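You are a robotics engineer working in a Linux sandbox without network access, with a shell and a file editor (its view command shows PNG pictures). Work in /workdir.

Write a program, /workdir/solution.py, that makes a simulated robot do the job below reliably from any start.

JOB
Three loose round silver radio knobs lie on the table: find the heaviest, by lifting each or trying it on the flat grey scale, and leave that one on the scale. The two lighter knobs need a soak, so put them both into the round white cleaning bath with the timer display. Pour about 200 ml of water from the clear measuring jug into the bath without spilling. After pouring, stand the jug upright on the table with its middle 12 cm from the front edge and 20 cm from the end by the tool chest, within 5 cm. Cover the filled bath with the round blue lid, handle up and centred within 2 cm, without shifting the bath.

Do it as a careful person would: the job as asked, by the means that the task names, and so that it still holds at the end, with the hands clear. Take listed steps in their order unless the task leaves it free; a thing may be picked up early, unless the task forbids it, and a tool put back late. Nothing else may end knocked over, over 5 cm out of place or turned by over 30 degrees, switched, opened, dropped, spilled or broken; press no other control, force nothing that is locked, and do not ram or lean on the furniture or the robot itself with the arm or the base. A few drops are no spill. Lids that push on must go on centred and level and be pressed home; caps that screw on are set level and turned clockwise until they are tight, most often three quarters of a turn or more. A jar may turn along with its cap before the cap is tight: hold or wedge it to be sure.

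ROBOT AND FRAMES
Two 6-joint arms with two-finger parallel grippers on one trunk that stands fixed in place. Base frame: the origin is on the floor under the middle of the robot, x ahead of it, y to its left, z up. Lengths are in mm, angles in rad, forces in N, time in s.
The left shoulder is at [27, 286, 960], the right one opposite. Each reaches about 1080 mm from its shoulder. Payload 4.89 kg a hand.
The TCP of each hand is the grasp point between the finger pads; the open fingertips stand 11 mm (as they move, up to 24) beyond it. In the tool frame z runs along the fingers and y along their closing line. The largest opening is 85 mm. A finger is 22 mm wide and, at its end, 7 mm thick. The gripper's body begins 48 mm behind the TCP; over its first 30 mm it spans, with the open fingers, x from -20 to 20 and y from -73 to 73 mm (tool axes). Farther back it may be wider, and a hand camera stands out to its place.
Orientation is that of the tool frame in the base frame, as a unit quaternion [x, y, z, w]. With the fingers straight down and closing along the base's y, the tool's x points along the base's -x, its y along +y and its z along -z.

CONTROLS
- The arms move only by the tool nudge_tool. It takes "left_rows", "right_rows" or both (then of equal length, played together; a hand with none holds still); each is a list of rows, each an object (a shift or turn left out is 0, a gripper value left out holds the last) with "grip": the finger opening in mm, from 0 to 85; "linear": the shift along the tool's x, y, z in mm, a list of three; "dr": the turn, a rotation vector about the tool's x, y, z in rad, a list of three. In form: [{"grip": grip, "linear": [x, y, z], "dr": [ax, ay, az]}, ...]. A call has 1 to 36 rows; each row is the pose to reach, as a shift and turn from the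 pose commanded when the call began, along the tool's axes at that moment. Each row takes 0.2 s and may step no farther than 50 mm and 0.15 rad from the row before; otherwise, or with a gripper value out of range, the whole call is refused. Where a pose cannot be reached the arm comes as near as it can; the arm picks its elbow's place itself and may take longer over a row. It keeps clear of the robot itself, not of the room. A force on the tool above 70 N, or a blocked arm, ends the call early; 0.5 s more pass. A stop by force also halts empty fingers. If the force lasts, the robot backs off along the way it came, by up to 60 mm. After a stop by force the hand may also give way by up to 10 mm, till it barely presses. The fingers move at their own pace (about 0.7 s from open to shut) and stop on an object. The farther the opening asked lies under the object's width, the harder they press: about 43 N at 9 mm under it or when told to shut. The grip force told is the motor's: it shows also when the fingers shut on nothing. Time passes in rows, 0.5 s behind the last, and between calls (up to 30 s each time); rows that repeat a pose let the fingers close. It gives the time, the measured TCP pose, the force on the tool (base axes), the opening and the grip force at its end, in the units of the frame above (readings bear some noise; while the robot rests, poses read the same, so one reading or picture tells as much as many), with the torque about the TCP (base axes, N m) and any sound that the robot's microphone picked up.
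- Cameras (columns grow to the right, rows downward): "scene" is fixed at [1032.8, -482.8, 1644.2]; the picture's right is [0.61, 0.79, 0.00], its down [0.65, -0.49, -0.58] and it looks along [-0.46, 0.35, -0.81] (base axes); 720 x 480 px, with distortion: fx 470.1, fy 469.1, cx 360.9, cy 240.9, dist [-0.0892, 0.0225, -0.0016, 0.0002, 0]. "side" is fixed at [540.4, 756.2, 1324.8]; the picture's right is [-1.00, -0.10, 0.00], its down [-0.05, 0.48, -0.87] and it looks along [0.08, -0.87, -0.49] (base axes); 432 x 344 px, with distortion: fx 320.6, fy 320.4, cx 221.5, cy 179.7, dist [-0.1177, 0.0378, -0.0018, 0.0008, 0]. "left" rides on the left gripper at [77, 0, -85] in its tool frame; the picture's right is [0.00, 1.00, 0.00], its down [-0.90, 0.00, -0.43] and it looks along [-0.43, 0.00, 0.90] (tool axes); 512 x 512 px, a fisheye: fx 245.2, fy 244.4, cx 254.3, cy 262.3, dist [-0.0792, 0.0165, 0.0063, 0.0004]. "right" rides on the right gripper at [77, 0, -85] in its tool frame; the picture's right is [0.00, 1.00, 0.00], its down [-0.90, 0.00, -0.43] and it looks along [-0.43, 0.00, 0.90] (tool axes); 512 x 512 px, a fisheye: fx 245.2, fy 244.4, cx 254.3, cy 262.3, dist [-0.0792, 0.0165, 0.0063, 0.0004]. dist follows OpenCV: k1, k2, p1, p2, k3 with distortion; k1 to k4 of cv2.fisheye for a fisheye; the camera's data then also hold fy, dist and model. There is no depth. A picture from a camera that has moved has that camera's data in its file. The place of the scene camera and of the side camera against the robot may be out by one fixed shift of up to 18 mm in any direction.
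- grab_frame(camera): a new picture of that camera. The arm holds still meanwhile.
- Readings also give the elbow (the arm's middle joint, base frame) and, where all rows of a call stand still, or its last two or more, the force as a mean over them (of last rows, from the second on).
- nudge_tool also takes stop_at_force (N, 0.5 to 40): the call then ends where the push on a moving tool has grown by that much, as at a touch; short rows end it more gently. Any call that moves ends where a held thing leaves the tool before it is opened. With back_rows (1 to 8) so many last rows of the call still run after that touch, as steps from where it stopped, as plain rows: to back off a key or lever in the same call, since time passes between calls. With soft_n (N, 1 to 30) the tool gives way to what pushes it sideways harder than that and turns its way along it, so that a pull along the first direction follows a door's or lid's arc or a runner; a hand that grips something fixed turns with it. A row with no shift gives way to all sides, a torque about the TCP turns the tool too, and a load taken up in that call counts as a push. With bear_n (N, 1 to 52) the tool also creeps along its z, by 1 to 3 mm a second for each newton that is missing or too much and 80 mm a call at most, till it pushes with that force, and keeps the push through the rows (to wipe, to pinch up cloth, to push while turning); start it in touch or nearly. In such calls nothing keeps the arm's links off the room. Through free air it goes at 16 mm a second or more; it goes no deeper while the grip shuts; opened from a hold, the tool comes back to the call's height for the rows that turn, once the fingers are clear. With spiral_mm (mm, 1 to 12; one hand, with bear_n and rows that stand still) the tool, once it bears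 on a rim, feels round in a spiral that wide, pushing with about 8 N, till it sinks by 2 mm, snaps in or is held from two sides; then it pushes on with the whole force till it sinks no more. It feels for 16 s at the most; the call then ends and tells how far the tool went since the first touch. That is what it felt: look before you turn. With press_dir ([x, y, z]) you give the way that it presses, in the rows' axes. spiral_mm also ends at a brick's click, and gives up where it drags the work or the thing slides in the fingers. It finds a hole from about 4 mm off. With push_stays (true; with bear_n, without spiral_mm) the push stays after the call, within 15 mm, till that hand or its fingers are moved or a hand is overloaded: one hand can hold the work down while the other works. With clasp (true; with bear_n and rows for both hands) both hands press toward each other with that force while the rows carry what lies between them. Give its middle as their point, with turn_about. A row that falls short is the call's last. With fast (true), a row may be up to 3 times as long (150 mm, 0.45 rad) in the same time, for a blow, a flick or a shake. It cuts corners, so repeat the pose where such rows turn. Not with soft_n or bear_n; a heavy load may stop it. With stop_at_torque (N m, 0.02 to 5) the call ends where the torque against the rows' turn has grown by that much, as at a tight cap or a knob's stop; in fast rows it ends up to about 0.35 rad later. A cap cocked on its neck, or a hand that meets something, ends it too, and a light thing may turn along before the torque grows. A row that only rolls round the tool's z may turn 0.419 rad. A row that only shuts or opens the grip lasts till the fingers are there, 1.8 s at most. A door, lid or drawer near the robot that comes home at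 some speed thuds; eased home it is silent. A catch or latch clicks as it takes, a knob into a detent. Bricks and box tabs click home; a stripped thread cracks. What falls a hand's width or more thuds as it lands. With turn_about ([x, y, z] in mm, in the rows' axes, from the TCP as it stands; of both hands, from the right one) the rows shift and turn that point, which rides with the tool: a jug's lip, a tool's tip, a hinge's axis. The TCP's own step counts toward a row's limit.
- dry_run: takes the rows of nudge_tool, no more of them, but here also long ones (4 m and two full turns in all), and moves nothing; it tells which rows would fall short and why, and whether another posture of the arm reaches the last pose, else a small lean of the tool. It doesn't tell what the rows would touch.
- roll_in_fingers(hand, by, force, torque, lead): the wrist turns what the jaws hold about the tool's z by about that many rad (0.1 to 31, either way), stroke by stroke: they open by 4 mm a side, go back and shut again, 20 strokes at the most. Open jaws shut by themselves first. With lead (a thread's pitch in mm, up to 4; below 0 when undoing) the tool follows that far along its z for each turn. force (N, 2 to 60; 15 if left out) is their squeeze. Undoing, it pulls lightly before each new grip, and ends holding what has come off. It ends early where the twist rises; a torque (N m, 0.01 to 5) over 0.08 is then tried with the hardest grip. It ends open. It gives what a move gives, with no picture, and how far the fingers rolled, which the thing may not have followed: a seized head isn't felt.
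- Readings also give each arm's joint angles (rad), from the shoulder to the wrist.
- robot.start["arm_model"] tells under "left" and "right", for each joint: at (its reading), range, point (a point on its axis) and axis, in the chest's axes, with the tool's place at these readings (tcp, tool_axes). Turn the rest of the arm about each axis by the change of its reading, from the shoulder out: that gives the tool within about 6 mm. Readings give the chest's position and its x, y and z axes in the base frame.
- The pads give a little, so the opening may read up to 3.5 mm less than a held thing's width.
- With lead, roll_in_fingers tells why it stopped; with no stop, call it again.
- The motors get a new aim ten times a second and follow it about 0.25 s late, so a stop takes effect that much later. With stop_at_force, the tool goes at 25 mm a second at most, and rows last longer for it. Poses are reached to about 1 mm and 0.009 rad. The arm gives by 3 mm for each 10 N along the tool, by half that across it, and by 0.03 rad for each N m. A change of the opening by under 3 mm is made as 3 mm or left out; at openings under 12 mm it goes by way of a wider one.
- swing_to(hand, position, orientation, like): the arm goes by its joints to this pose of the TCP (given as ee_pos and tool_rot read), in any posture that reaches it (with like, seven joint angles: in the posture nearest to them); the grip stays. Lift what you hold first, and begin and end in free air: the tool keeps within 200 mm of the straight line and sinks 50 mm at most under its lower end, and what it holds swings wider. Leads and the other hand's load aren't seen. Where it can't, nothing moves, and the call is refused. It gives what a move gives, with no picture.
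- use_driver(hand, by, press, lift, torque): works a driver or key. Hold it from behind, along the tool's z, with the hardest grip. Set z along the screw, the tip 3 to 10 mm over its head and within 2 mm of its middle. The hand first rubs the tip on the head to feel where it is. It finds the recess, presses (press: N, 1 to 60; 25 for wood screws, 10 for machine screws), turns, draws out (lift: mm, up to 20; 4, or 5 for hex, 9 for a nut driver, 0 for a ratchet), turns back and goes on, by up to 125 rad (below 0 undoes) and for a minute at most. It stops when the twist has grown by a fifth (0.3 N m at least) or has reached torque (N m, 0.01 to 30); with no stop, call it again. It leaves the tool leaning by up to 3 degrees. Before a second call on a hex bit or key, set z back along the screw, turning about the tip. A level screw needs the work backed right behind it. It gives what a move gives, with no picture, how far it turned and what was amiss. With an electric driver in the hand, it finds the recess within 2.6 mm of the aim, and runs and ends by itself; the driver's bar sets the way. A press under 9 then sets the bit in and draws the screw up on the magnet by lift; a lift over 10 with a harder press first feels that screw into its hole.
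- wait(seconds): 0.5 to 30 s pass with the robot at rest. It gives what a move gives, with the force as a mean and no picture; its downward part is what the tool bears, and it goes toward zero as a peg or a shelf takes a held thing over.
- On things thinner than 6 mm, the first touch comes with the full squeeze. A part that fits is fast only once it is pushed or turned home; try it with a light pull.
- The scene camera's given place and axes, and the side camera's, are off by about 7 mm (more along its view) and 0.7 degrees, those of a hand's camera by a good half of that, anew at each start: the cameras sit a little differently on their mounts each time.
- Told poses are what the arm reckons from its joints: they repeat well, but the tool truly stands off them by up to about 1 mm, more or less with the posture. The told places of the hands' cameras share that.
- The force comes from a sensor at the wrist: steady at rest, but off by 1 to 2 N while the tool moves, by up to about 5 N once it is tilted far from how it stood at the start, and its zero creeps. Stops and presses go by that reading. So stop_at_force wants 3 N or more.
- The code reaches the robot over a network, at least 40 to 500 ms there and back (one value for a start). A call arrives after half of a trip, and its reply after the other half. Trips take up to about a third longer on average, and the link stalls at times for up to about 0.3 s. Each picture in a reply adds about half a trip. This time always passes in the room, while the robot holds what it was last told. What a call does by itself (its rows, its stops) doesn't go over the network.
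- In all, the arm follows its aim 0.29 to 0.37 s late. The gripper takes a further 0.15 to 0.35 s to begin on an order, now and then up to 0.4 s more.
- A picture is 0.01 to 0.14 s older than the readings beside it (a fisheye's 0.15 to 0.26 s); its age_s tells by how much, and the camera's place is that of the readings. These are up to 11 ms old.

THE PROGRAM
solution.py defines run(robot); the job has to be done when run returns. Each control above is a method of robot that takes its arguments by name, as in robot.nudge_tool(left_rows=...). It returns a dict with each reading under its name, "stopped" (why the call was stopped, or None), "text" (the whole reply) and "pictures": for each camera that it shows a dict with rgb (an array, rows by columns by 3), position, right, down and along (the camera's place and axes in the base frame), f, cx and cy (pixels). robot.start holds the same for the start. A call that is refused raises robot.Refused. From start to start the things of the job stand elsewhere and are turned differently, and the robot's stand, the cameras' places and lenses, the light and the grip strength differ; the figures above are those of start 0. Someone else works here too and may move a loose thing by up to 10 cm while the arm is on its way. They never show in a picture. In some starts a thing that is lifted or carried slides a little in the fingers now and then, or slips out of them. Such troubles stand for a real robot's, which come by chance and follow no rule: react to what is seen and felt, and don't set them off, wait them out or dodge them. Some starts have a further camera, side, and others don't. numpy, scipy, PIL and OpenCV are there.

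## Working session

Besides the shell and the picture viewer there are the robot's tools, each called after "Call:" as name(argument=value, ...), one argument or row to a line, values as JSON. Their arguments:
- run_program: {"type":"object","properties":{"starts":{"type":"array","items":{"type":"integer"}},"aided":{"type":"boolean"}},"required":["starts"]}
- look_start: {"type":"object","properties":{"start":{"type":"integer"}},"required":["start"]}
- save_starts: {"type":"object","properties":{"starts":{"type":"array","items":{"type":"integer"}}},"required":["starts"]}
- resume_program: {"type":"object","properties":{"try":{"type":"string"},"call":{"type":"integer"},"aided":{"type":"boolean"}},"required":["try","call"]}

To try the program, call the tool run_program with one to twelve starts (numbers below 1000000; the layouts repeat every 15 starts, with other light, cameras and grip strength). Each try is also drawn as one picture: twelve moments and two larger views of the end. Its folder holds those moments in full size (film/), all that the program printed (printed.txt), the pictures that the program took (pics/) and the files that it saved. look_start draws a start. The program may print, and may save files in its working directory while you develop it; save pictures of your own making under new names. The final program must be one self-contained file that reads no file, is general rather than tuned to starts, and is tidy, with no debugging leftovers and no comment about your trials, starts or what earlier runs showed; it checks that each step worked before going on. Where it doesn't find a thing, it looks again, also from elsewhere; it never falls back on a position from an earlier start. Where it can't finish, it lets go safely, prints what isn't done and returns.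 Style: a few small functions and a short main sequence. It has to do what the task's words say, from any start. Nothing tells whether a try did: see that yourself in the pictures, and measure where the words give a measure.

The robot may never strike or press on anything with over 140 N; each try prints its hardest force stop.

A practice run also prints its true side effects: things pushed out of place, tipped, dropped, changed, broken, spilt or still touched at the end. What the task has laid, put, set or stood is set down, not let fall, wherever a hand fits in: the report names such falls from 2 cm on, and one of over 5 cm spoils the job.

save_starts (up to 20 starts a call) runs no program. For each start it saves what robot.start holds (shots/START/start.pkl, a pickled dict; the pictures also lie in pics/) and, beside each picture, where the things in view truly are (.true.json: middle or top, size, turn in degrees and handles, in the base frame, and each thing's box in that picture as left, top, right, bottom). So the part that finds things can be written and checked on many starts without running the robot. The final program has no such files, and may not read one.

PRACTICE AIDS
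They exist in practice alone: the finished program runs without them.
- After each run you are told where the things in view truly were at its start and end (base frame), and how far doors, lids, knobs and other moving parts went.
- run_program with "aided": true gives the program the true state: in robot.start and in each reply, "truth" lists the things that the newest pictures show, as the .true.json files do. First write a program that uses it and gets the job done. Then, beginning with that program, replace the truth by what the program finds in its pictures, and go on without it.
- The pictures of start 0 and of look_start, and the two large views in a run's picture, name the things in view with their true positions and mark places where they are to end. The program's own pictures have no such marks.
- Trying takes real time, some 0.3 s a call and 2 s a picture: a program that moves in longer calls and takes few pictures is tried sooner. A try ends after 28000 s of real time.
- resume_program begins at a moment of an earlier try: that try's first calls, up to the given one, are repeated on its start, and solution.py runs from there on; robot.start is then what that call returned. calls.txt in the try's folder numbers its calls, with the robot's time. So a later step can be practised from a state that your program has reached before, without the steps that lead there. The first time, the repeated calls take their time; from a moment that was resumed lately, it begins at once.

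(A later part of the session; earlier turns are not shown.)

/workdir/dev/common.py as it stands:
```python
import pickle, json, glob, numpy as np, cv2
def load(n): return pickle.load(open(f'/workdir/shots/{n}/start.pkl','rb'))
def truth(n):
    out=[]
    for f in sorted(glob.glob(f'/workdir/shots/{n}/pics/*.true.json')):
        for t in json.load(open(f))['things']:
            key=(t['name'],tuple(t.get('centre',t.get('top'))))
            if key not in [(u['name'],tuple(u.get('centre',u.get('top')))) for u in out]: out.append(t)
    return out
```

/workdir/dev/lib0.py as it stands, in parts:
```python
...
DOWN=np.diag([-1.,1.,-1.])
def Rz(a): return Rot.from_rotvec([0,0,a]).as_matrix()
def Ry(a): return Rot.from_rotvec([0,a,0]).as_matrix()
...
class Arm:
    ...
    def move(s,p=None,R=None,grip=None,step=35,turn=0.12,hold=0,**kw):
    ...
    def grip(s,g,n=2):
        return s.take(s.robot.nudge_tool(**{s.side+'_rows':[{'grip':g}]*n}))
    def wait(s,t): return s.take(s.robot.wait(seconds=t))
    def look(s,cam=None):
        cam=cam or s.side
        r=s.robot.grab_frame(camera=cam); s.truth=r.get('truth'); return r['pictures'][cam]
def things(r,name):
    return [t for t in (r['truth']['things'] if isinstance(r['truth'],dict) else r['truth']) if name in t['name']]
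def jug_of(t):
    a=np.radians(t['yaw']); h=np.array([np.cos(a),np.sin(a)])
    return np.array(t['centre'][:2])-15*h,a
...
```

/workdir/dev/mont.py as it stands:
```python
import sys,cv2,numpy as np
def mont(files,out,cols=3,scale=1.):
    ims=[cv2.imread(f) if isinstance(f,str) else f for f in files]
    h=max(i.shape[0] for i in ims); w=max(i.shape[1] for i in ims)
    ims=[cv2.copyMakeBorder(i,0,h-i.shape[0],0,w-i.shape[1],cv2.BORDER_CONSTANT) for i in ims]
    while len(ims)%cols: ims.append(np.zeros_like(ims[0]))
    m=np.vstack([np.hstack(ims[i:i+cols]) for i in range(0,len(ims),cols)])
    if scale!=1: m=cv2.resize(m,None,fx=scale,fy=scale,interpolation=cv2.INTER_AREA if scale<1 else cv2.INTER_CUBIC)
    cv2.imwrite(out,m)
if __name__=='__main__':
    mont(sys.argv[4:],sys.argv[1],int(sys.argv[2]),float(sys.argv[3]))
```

```bash
cd /workdir; head -45 runs/003_start13/printed.txt | cut -c1-170; P=runs/003_start13/pics; F=($(ls $P/*.png | grep -v /000)); echo ${F[@]} | sed "s#$P/##g"; python3 dev/mont.py dev/m.png 3 1 ${F[@]:1:6}; python3 dev/mont.py dev/m2.png 3 1 ${F[@]:7:4} ${F[12]} ${F[@]:15:4}
```

```text
[ 435.32778599 -250.88132464] -0.20943951023931956 [ 811.34622291 -220.09318215]
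v t 14.3 p [ 465.1 -379.7  960.3] f [0.5 0.2 0.4] tq [-0.04  0.05  0.05] w 85.2 gf 0.1 q [-0.429, -0.15, 0.0, 2.189, 1.892, 1.274, -2.023] stop None
v t 15.6 p [ 465.2 -371.1  902.8] f [0.3 0.3 0.9] tq [-0.07  0.02  0.07] w 85.2 gf 0.1 q [-0.522, -0.024, 0.0, 2.278, 1.958, 1.098, -2.159] stop None
v t 17.0 p [ 465.6 -366.2  860.2] f [-0.2  0.3  1.5] tq [-0.14 -0.02  0.04] w 85.2 gf 0.1 q [-0.606, 0.147, 0.0, 2.295, 1.918, 0.948, -2.351] stop None
bath floor t 31.5 p [ 811.2 -220.3  817.9] f [0.1 0.  1.3] tq [-0.01  0.01  0.01] w 29.6 gf 0.1 q [0.087, 0.848, 0.0, 1.203, 2.047, 1.574, 0.086] stop stopped in row 13 (
touch t 46.0 p [513.2 219.6 781.3] f [0.2 0.1 0.7] tq [ 0.   -0.02  0.  ] w 0.0 gf 29.5 q [0.784, 0.906, 0.0, 1.197, 2.103, 1.573, 0.782] stop stopped in row 11 (right ha
press t 47.5 p [513.2 219.5 781.3] f [-0.1  0.2  0.2] tq [-0.04 -0.02  0.01] w 0.0 gf 29.6 q [0.784, 0.906, 0.0, 1.197, 2.103, 1.573, 0.782] stop None
[-0.02, 0.14, 0.08]
press t 49.0 p [513.2 219.6 781.3] f [-0.1 -0.2  2.7] tq [-0.04  0.01  0.01] w 0.0 gf 29.7 q [0.784, 0.906, 0.0, 1.197, 2.103, 1.573, 0.782] stop None
[-0.29, -0.22, 2.03]
press t 50.5 p [513.2 219.6 781.3] f [-0.1 -0.2  2.5] tq [-0.03  0.01  0.02] w 0.0 gf 30.2 q [0.784, 0.906, 0.0, 1.197, 2.103, 1.573, 0.782] stop None
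[-0.26, -0.2, 2.54]
press t 51.9 p [513.2 219.6 781.3] f [-0.2  0.   2.6] tq [-0.05 -0.02 -0.01] w 0.0 gf 29.9 q [0.784, 0.906, 0.0, 1.197, 2.103, 1.573, 0.782] stop None
[-0.26, -0.17, 2.54]
press t 53.4 p [513.2 219.6 781.3] f [-0.2 -0.2  2.5] tq [-0.03  0.   -0.01] w 0.0 gf 29.1 q [0.784, 0.906, 0.0, 1.197, 2.103, 1.573, 0.782] stop None
[-0.27, -0.18, 2.59]
press t 54.8 p [513.1 219.6 781.3] f [-0.9 -0.8  4.6] tq [-0.04 -0.02 -0.01] w 0.0 gf 29.5 q [0.784, 0.906, 0.0, 1.196, 2.103, 1.573, 0.782] stop None
[-0.72, -0.78, 4.57]
press t 56.3 p [513.1 219.6 781.3] f [-0.5 -0.7  4.5] tq [-0.06  0.03 -0.01] w 0.0 gf 30.2 q [0.784, 0.906, 0.0, 1.196, 2.103, 1.573, 0.782] stop None
[-0.74, -0.75, 4.64]
press t 57.7 p [513.1 219.6 781.3] f [-0.9 -0.8  4.8] tq [-0.05 -0.02  0.01] w 0.0 gf 30.1 q [0.784, 0.906, 0.0, 1.196, 2.103, 1.573, 0.782] stop None
[-0.76, -0.77, 4.63]
press t 59.2 p [513.1 219.6 781.3] f [-1.4 -1.4  6.7] tq [-0.02 -0.01 -0.02] w 0.0 gf 30.6 q [0.784, 0.906, 0.0, 1.196, 2.103, 1.573, 0.782] stop None
[-1.22, -1.25, 6.63]
press t 60.6 p [513.1 219.6 781.3] f [-1.5 -1.   6.7] tq [-0.09 -0.03  0.02] w 0.0 gf 29.7 q [0.784, 0.906, 0.0, 1.196, 2.103, 1.573, 0.782] stop None
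[-1.18, -1.27, 6.71]
63.4 [0.27, -0.52, -0.26] [-0.44, 0.39, 0.18] [ 0.1   0.04 -0.01]
65.0 [0.31, -0.51, -0.25] [-0.36, 0.35, 0.17] [0.09 0.04 0.  ]
66.5 [0.31, -0.52, -0.26] [-0.4, 0.34, 0.2] [ 0.08  0.05 -0.01]
68.2 [0.33, -0.52, -0.25] [-0.36, 0.38, 0.17] [ 0.05  0.05 -0.01]
69.7 [0.33, -0.49, -0.26] [-0.36, 0.36, 0.18] [0.1  0.07 0.  ]
71.3 [0.31, -0.48, -0.25] [-0.33, 0.35, 0.18] [ 0.14  0.04 -0.01]
72.8 [0.27, -0.46, -0.23] [-0.35, 0.34, 0.18] [ 0.11  0.05 -0.01]
74.4 [0.26, -0.45, -0.27] [-0.35, 0.37, 0.17] [ 0.11  0.04 -0.01]
76.0 [0.26, -0.44, -0.24] [-0.39, 0.33, 0.2] [ 0.09  0.04 -0.01]
77.5 [0.25, -0.44, -0.21] [-0.38, 0.32, 0.22] [0.1  0.03 0.  ]
79.1 [0.25, -0.4, -0.22] [-0.37, 0.32, 0.21] [0.09 0.01 0.  ]
80.6 [0.25, -0.4, -0.21] [-0.36, 0.32, 0.2] [ 0.07  0.   -0.01]
82.2 [0.23, -0.43, -0.25] [-0.38, 0.35, 0.21] [0.06 0.03 0.  ]
83.8 [0.28, -0.42, -0.26] [-0.39, 0.35, 0.24] [0.09 0.04 0.  ]
85.3 [0.27, -0.43, -0.26] [-0.39, 0.34, 0.22] [0.1  0.06 0.  ]
86.9 [0.31, -0.44, -0.28] [-0.37, 0.3, 0.21] [ 0.06  0.05 -0.01]
88.4 [0.29, -0.45, -0.28] [-0.36, 0.32, 0.23] [0.07 0.04 0.  ]
90.0 [0.32, -0.48, -0.3] [-0.34, 0.3, 0.21] [0.11 0.01 0.  ]
91.5 [0.3, -0.49, -0.33] [-0.34, 0.32, 0.26] [0.06 0.05 0.  ]
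003_right.png 006_right.png 008_right.png 012_right.png 014_right.png 016_right.png 018_right.png 022_right.png 025_right.png 027_right.png 029_right.png 030_scene.png 032_right.png 033_scene.png 034_side.png 039_right.png 041_right.png 043_right.png 047_right.png 049_right.png 052_right.png 054_right.png 056_right.png 058_right.png 061_right.png 063_right.png 065_right.png 067_right.png 070_right.png
```

View /workdir/dev/m.png

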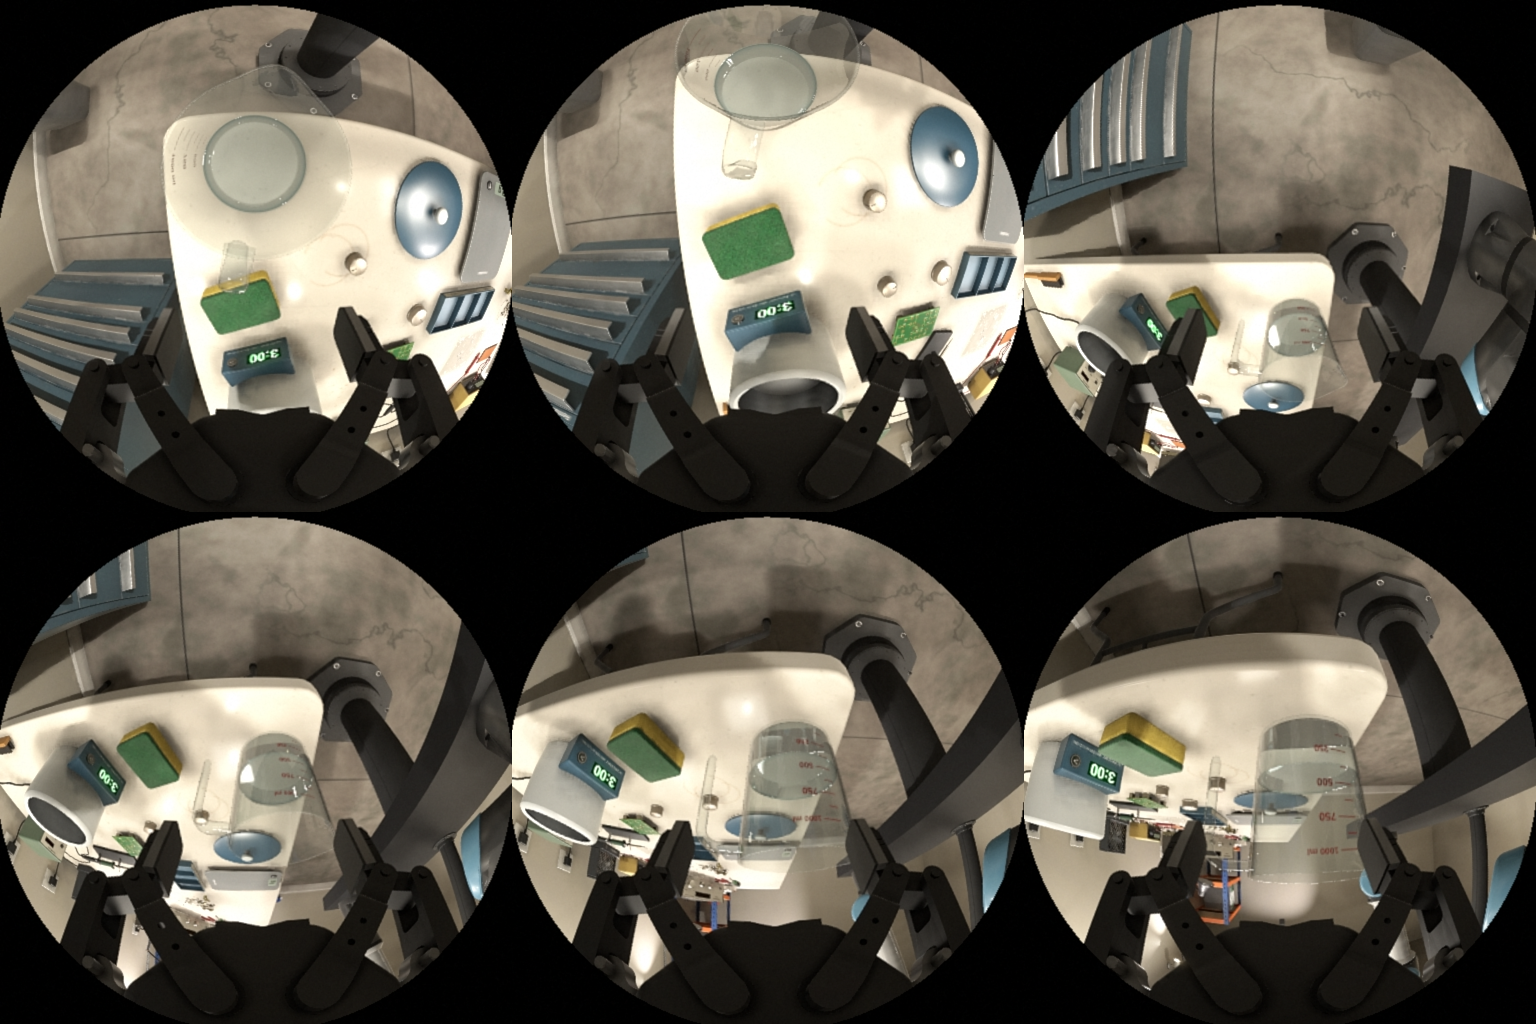

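View /workdir/dev/m2.png

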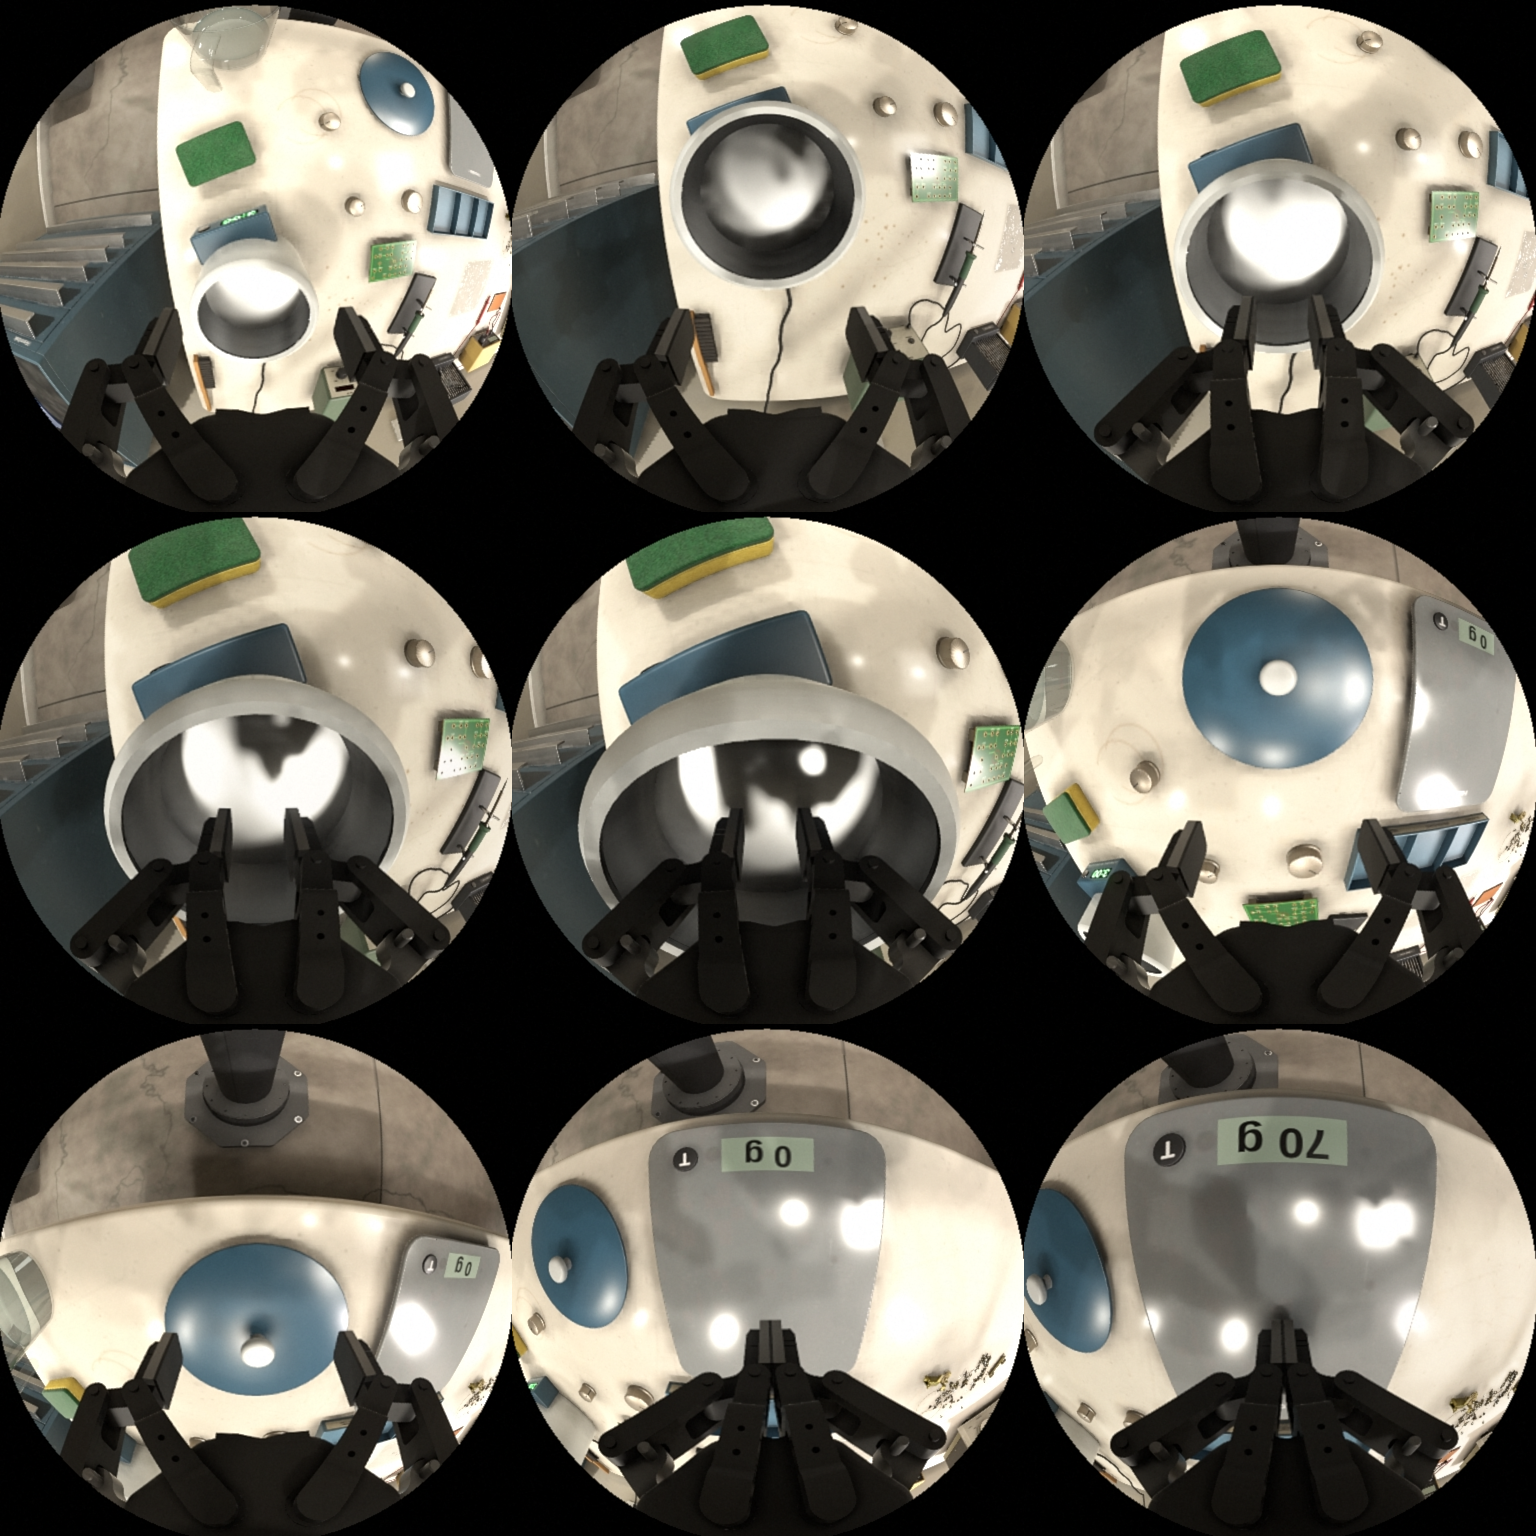

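```bash
cd /workdir; cat >> dev/common.py <<'E'
def pic(path):
    d=json.load(open(path.replace('.png','.json')))
    for k in ('position','right','down','along','dist'): d[k]=np.array(d[k],float)
    d['rgb']=cv2.imread(path)[:,:,::-1].copy(); return d
def project(c,P):
    v=(np.asarray(P,float)-c['position'])@np.array([c['right'],c['down'],c['along']]).T
    k=c['dist']
    if c['model']=='fisheye':
        r=np.hypot(v[...,0],v[...,1])+1e-9; th=np.arctan2(r,v[...,2]); t2=th*th
        s=th*(1+t2*(k[0]+t2*(k[1]+t2*(k[2]+t2*k[3]))))/r
        x,y=v[...,0]*s,v[...,1]*s
    else:
        a,b=v[...,0]/v[...,2],v[...,1]/v[...,2]; r2=a*a+b*b; s=1+r2*(k[0]+r2*(k[1]+r2*k[4]))
        x=a*s+2*k[2]*a*b+k[3]*(r2+2*a*a); y=b*s+k[2]*(r2+2*b*b)+2*k[3]*a*b
    return np.stack([c['cx']+c['f']*x,c['cy']+c['fy']*y],-1)
def plane(c,o,u,v,ur,vr,res=.25,grid=10):
    U,V=np.meshgrid(np.arange(*ur,res),np.arange(*vr,res))
    px=project(c,np.array(o,float)+U[...,None]*np.array(u,float)+V[...,None]*np.array(v,float)).astype('f4')
    im=cv2.remap(c['rgb'],px[...,0],px[...,1],cv2.INTER_CUBIC)[:,:,::-1].copy()
    if grid:
        for a in range(int(np.ceil(ur[0]/grid))*grid,int(ur[1]),grid):
            for b in range(int(np.ceil(vr[0]/grid))*grid,int(vr[1]),grid):
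                cv2.circle(im,(int((a-ur[0])/res),int((b-vr[0])/res)),2 if a%50==0 and b%50==0 else 1,(0,0,255) if a%50==0 or b%50==0 else (255,0,0),-1)
    return im
E
python3 -c "
import sys; sys.path.insert(0,'/workdir/dev')
from common import *
from mont import mont
P='runs/003_start13/pics/'
a=-0.2094; h=[np.cos(a),np.sin(a),0]; t=[-np.sin(a),np.cos(a),0]; J=[435.3,-250.9]
ims=[plane(pic(P+f),[*J,740],h,[0,0,-1],(-90,120),(-165,45),.4) for f in ['018_right.png','016_right.png','000_side.png']]
ims+=[plane(pic(P+f),[*J,z],h,t,(-90,120),(-105,105),.4) for f,z in [('006_right.png',885),('008_right.png',875)]]
ims+=[plane(pic(P+'025_right.png'),[811.3,-220.1,860],[0,1,0],[1,0,0],(-105,105),(-105,105),.4)]
mont(ims,'dev/m.png',3)
import glob
ims=[plane(pic(f),[409,220,758],[0,-1,0],[-1,0,0],(-45,45),(-20,20),.3,0) for f in sorted(glob.glob(P+'0[4-7]*right.png'))[1:]]
mont(ims,'dev/m2.png',4)
"
```

```text
(no output)
```

View /workdir/dev/m.png

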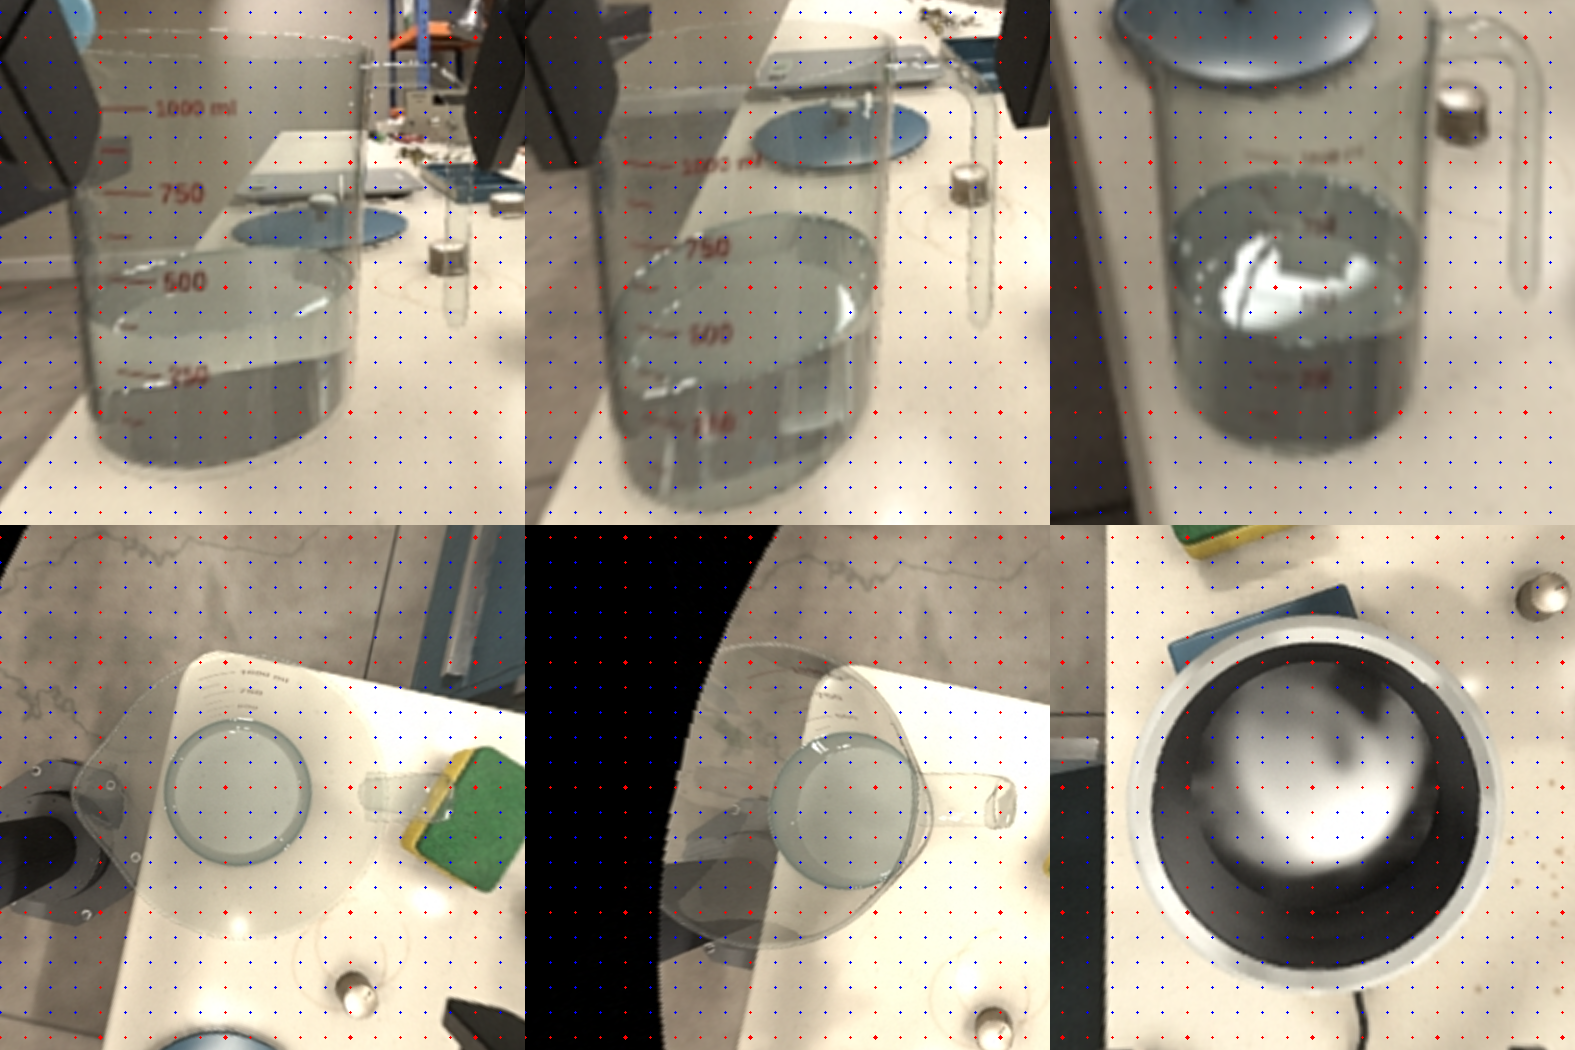

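View /workdir/dev/m2.png

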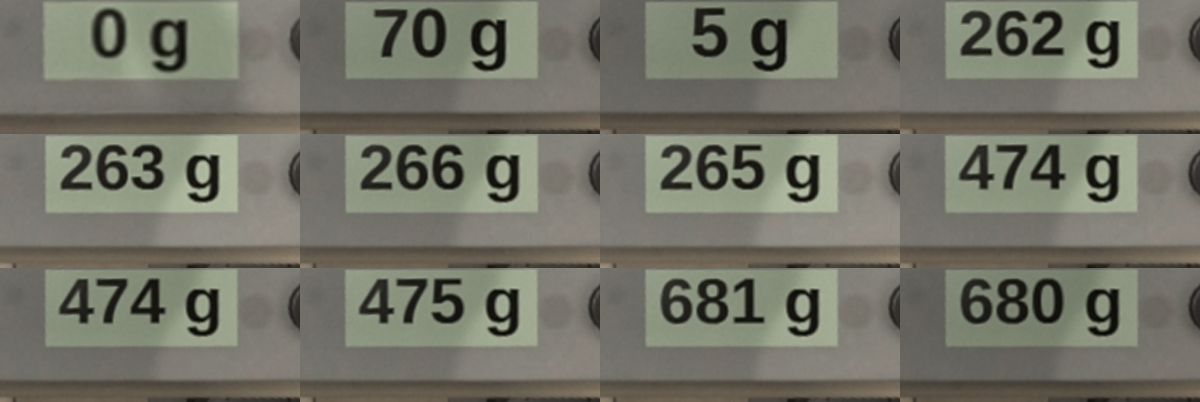

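```bash
cd /workdir; cat >> dev/lib0.py <<'E'
def handle_pose(jug,ja,lean,hz,r=94):
    Rj=Rz(ja); R=Rj@Ry(lean)@DOWN
    return np.array([*jug,740.])+Rj@[r,0,hz]-4*R[:,2],R
E
cat > dev/e3.py <<'E'
def run(robot):
    R=Arm(robot,'right'); L=Arm(robot,'left')
    st=robot.start
    def js(tag):
        t=things(R.r,'jug')[0]; print(tag,R.r['time'],R.r.get('right_mean force'),R.t,R.w,R.gf,{k:v for k,v in t.items() if k not in('name',)},R.r['stopped'])
    R.wait(1)
    for lean,hz in [(60,90),(45,100),(45,125),(25,110),(80,80)]:
        print('---',lean,hz)
        for k in range(2):
            jug,ja=jug_of(things(R.r,'jug')[0])
            p,Q=handle_pose(jug,ja,np.radians(lean),hz)
            if R.p[2]>1050: R.move(p-80*Q[:,2]+[0,0,150],Q,grip=60)
            R.move(p-80*Q[:,2],Q,grip=60); R.move(p,Q,step=20); R.wait(1); js('at')
            if np.linalg.norm(jug_of(things(R.r,'jug')[0])[0]-jug)<5: break
            R.move(p-80*Q[:,2],Q)
        R.grip(0); js('grip')
        R.move(p+[0,0,40],Q,step=10); R.wait(1); js('up')
        R.wait(15); js('15s')
        if lean in(60,25): R.look()
        for i in range(2):
            R.move(p+[0,0,70],Q,step=10); R.wait(1); js('up')
            R.move(p+[0,0,40],Q,step=10); R.wait(1); js('dn')
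        R.move(p+[0,0,-3],Q,step=4,stop_at_force=8); js('set')
        R.grip(60); R.move(p-80*Q[:,2],Q); js('off')
E
cat dev/lib0.py dev/e3.py > solution.py
```

```text
(no output)
```

Call:
run_program(
  starts=[8,11],
  aided=true,
)

```text
start 8: the program ran to its end; ended at 232 s after 94 calls; force stops 0; side effects: none; picture: runs/004_start8/film.png
truly, at the start (base frame, mm): pulled tuning knob middle [689.0, 30.0, 749.0], turned -39.0 degrees; parts scale pan top [513.0, 220.0, 758.0], turned -90.0 degrees; pulled tone knob middle [784.0, -103.0, 749.0], turned 178.0 degrees; ultrasonic bath middle [849.0, -273.0, 800.0], turned -116.0 degrees; pulled tone knob middle [605.0, -156.0, 749.0], turned -94.0 degrees; water jug middle [460.0, -255.0, 812.0], turned -90.0 degrees; table end top [480.0, -180.0, 740.0], turned -90.0 degrees; bath lid middle [480.0, 20.0, 756.0], turned -90.0 degrees; parts scale middle [495.0, 220.0, 749.0], turned -90.0 degrees; parts scale tare button middle [409.0, 165.0, 759.0], slid to -0.0 (shut 0.0, open 2.0); sponge middle [620.0, -270.0, 756.0]; sorting tray middle [678.0, 215.0, 750.0], turned -90.0 degrees
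truly, at the end (base frame, mm): pulled tuning knob middle [689.0, 30.0, 749.0], turned -39.0 degrees; parts scale pan top [513.0, 220.0, 758.0], turned -90.0 degrees; pulled tone knob middle [784.0, -103.0, 749.0], turned 178.0 degrees; ultrasonic bath middle [849.0, -273.0, 800.0], turned -116.0 degrees; pulled tone knob middle [605.0, -156.0, 749.0], turned -94.0 degrees; water jug middle [466.0, -294.0, 812.0], turned -84.0 degrees; table end top [480.0, -180.0, 740.0], turned -90.0 degrees; bath lid middle [480.0, 20.0, 756.0], turned -90.0 degrees; sponge middle [620.0, -270.0, 756.0]; bath start button middle [750.0, -264.0, 774.0], slid to -0.0 (shut 0.0, open 2.0); parts scale middle [495.0, 220.0, 749.0], turned -90.0 degrees; parts scale tare button middle [409.0, 165.0, 759.0], slid to -0.0 (shut 0.0, open 2.0); sorting tray middle [678.0, 215.0, 750.0], turned -90.0 degrees
truly, parts that move: parts scale tare button slides from 0 (shut) to 2 (open) mm: -0 at the start, -0 to -0 on the way, -0 at the end; bath start button slides from 0 (shut) to 2 (open) mm: -0 at the start, -0 to -0 on the way, -0 at the end
e': [173.0, 120.0, 145.0], 'yaw': -84.0, 'tilt': 0, 'foot_top_z': [740.0, 885.0], 'handles': [[473.0, -373.0, 820.0]]} None
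--- 80 80
at 191.1 [-0.47, -5.93, 0.8] [ 0.04 -0.09 -0.11] 60.4 0.1 {'centre': [465.0, -293.0, 812.0], 'size': [173.0, 120.0, 145.0], 'yaw': -84.0, 'tilt': 0, 'foot_top_z': [740.0, 885.0], 'handles': [[473.0, -373.0, 820.0]]} None
grip 193.3 [-0.64, -5.82, 0.85] [ 0.02 -0.09 -0.11] 21.6 31.7 {'centre': [465.0, -293.0, 812.0], 'size': [173.0, 120.0, 145.0], 'yaw': -84.0, 'tilt': 0, 'foot_top_z': [740.0, 885.0], 'handles': [[474.0, -373.0, 820.0]]} None
up 196.6 [-0.31, -4.6, -4.74] [-0.43 -0.09 -0.09] 21.6 31.7 {'centre': [466.0, -298.0, 828.0], 'size': [173.0, 120.0, 145.0], 'yaw': -84.0, 'tilt': 17, 'foot_top_z': [733.0, 923.0], 'handles': [[474.0, -373.0, 859.0]]} None
15s 212.3 [-0.36, -4.6, -4.65] [-0.4  -0.07 -0.08] 21.6 31.6 {'centre': [466.0, -298.0, 828.0], 'size': [173.0, 120.0, 145.0], 'yaw': -84.0, 'tilt': 17, 'foot_top_z': [733.0, 923.0], 'handles': [[474.0, -373.0, 859.0]]} None
up 215.6 [-0.14, -5.23, -4.6] [-0.42 -0.12 -0.13] 21.6 32.2 {'centre': [466.0, -299.0, 857.0], 'size': [173.0, 120.0, 145.0], 'yaw': -84.0, 'tilt': 18, 'foot_top_z': [761.0, 953.0], 'handles': [[473.0, -373.0, 889.0]]} None
dn 218.7 [-0.36, -5.11, -1.98] [-0.38 -0.11 -0.08] 21.6 31.0 {'centre': [466.0, -299.0, 828.0], 'size': [173.0, 120.0, 145.0], 'yaw': -84.0, 'tilt': 18, 'foot_top_z': [732.0, 925.0], 'handles': [[474.0, -373.0, 861.0]]} None
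up 221.8 [-0.46, -5.32, -4.45] [-0.44 -0.09 -0.12] 21.6 31.7 {'centre': [466.0, -299.0, 854.0], 'size': [173.0, 120.0, 145.0], 'yaw': -84.0, 'tilt': 19, 'foot_top_z': [757.0, 952.0], 'handles': [[474.0, -372.0, 888.0]]} None
dn 224.9 [-0.02, -6.74, 2.22] [-0.16 -0.06 -0.07] 21.6 31.9 {'centre': [466.0, -299.0, 829.0], 'size': [173.0, 120.0, 145.0], 'yaw': -84.0, 'tilt': 19, 'foot_top_z': [732.0, 925.0], 'handles': [[473.0, -373.0, 861.0]]} None
set 228.2 None [-0.13 -0.09 -0.14] 21.6 31.6 {'centre': [466.0, -294.0, 813.0], 'size': [173.0, 120.0, 145.0], 'yaw': -84.0, 'tilt': 0, 'foot_top_z': [740.0, 885.0], 'handles': [[474.0, -374.0, 820.0]]} stopped in row 12 (right hand): the force on the tool changed by as much as was asked; the commanded pose now lies on the row's line, as far along as the tool got
off 231.5 None [-0.05 -0.04 -0.12] 60.0 0.1 {'centre': [466.0, -294.0, 812.0], 'size': [173.0, 120.0, 145.0], 'yaw': -84.0, 'tilt': 0, 'foot_top_z': [740.0, 885.0], 'handles': [[474.0, -374.0, 820.0]]} None

start 11: the program ran to its end; ended at 227 s after 94 calls; force stops 0; side effects: none; picture: runs/004_start11/film.png
truly, at the start (base frame, mm): pulled tuning knob middle [565.0, 42.0, 749.0], turned 127.0 degrees; parts scale pan top [463.0, 220.0, 758.0], turned -90.0 degrees; pulled tone knob middle [703.0, -117.0, 749.0], turned -152.0 degrees; ultrasonic bath middle [803.0, -246.0, 800.0], turned -91.0 degrees; pulled tone knob middle [563.0, -169.0, 749.0], turned 102.0 degrees; water jug middle [410.0, -255.0, 812.0], turned -90.0 degrees; table end top [430.0, -180.0, 740.0], turned -90.0 degrees; bath lid middle [430.0, 20.0, 756.0], turned -90.0 degrees; bath start button middle [710.0, -279.0, 774.0], slid to -0.0 (shut 0.0,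 open 2.0); sponge middle [570.0, -270.0, 756.0]
truly, at the end (base frame, mm): pulled tuning knob middle [565.0, 42.0, 749.0], turned 127.0 degrees; parts scale pan top [463.0, 220.0, 758.0], turned -90.0 degrees; pulled tone knob middle [703.0, -117.0, 749.0], turned -152.0 degrees; ultrasonic bath middle [803.0, -246.0, 800.0], turned -91.0 degrees; pulled tone knob middle [563.0, -169.0, 749.0], turned 102.0 degrees; water jug middle [411.0, -257.0, 812.0], turned -91.0 degrees; table end top [430.0, -180.0, 740.0], turned -90.0 degrees; bath lid middle [430.0, 20.0, 756.0], turned -90.0 degrees; sponge middle [570.0, -270.0, 756.0]; bath start button middle [710.0, -279.0, 774.0], slid to -0.0 (shut 0.0, open 2.0)
truly, parts that move: bath start button slides from 0 (shut) to 2 (open) mm: -0 at the start, -0 to -0 on the way, -0 at the end
 'size': [173.0, 120.0, 145.0], 'yaw': -90.0, 'tilt': 0, 'foot_top_z': [740.0, 885.0], 'handles': [[410.0, -335.0, 820.0]]} None
--- 80 80
at 187.4 [-4.21, 1.99, 0.96] [-0.14 -0.24 -0.52] 60.8 0.2 {'centre': [410.0, -255.0, 812.0], 'size': [173.0, 120.0, 145.0], 'yaw': -90.0, 'tilt': 0, 'foot_top_z': [740.0, 885.0], 'handles': [[410.0, -335.0, 820.0]]} None
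grip 189.4 [-4.07, 2.03, 1.04] [-0.12 -0.25 -0.55] 21.6 22.8 {'centre': [410.0, -255.0, 812.0], 'size': [173.0, 120.0, 145.0], 'yaw': -91.0, 'tilt': 0, 'foot_top_z': [740.0, 885.0], 'handles': [[409.0, -335.0, 820.0]]} None
up 192.6 [-3.49, 2.25, -4.33] [-0.43 -0.21 -0.41] 21.6 22.9 {'centre': [412.0, -259.0, 828.0], 'size': [173.0, 120.0, 145.0], 'yaw': -91.0, 'tilt': 17, 'foot_top_z': [733.0, 923.0], 'handles': [[410.0, -333.0, 859.0]]} None
15s 208.2 [-3.47, 2.34, -4.04] [-0.38 -0.2  -0.36] 21.6 23.1 {'centre': [412.0, -259.0, 828.0], 'size': [173.0, 120.0, 145.0], 'yaw': -91.0, 'tilt': 17, 'foot_top_z': [733.0, 923.0], 'handles': [[410.0, -333.0, 859.0]]} None
up 211.3 [-4.25, 2.08, -5.17] [-0.31 -0.21 -0.5 ] 21.6 22.8 {'centre': [411.0, -279.0, 836.0], 'size': [173.0, 120.0, 145.0], 'yaw': -91.0, 'tilt': 38, 'foot_top_z': [725.0, 947.0], 'handles': [[410.0, -337.0, 891.0]]} None
dn 214.5 [-3.76, -0.94, 6.13] [ 0.23 -0.22 -0.47] 21.6 22.9 {'centre': [411.0, -262.0, 829.0], 'size': [173.0, 120.0, 145.0], 'yaw': -91.0, 'tilt': 19, 'foot_top_z': [732.0, 926.0], 'handles': [[409.0, -335.0, 862.0]]} None
up 217.4 [-4.63, 1.94, -5.2] [-0.25 -0.25 -0.58] 21.6 22.7 {'centre': [411.0, -277.0, 836.0], 'size': [173.0, 120.0, 145.0], 'yaw': -91.0, 'tilt': 37, 'foot_top_z': [725.0, 946.0], 'handles': [[410.0, -336.0, 890.0]]} None
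dn 220.4 [-4.42, 0.45, 4.67] [ 0.23 -0.25 -0.54] 21.6 22.5 {'centre': [411.0, -262.0, 829.0], 'size': [173.0, 120.0, 145.0], 'yaw': -91.0, 'tilt': 19, 'foot_top_z': [732.0, 926.0], 'handles': [[410.0, -336.0, 862.0]]} None
set 223.7 None [-0.22 -0.25 -0.47] 21.6 22.6 {'centre': [411.0, -257.0, 813.0], 'size': [173.0, 120.0, 145.0], 'yaw': -91.0, 'tilt': 0, 'foot_top_z': [740.0, 885.0], 'handles': [[410.0, -337.0, 820.0]]} stopped in row 12 (right hand): the force on the tool changed by as much as was asked; the commanded pose now lies on the row's line, as far along as the tool got
off 226.8 None [-0.03 -0.22 -0.51] 60.4 0.2 {'centre': [411.0, -257.0, 812.0], 'size': [173.0, 120.0, 145.0], 'yaw': -91.0, 'tilt': 0, 'foot_top_z': [740.0, 885.0], 'handles': [[410.0, -337.0, 820.0]]} None
```

```bash
cd /workdir; ls runs
```

```text
002_start2
003_start13
004_start11
004_start8
```

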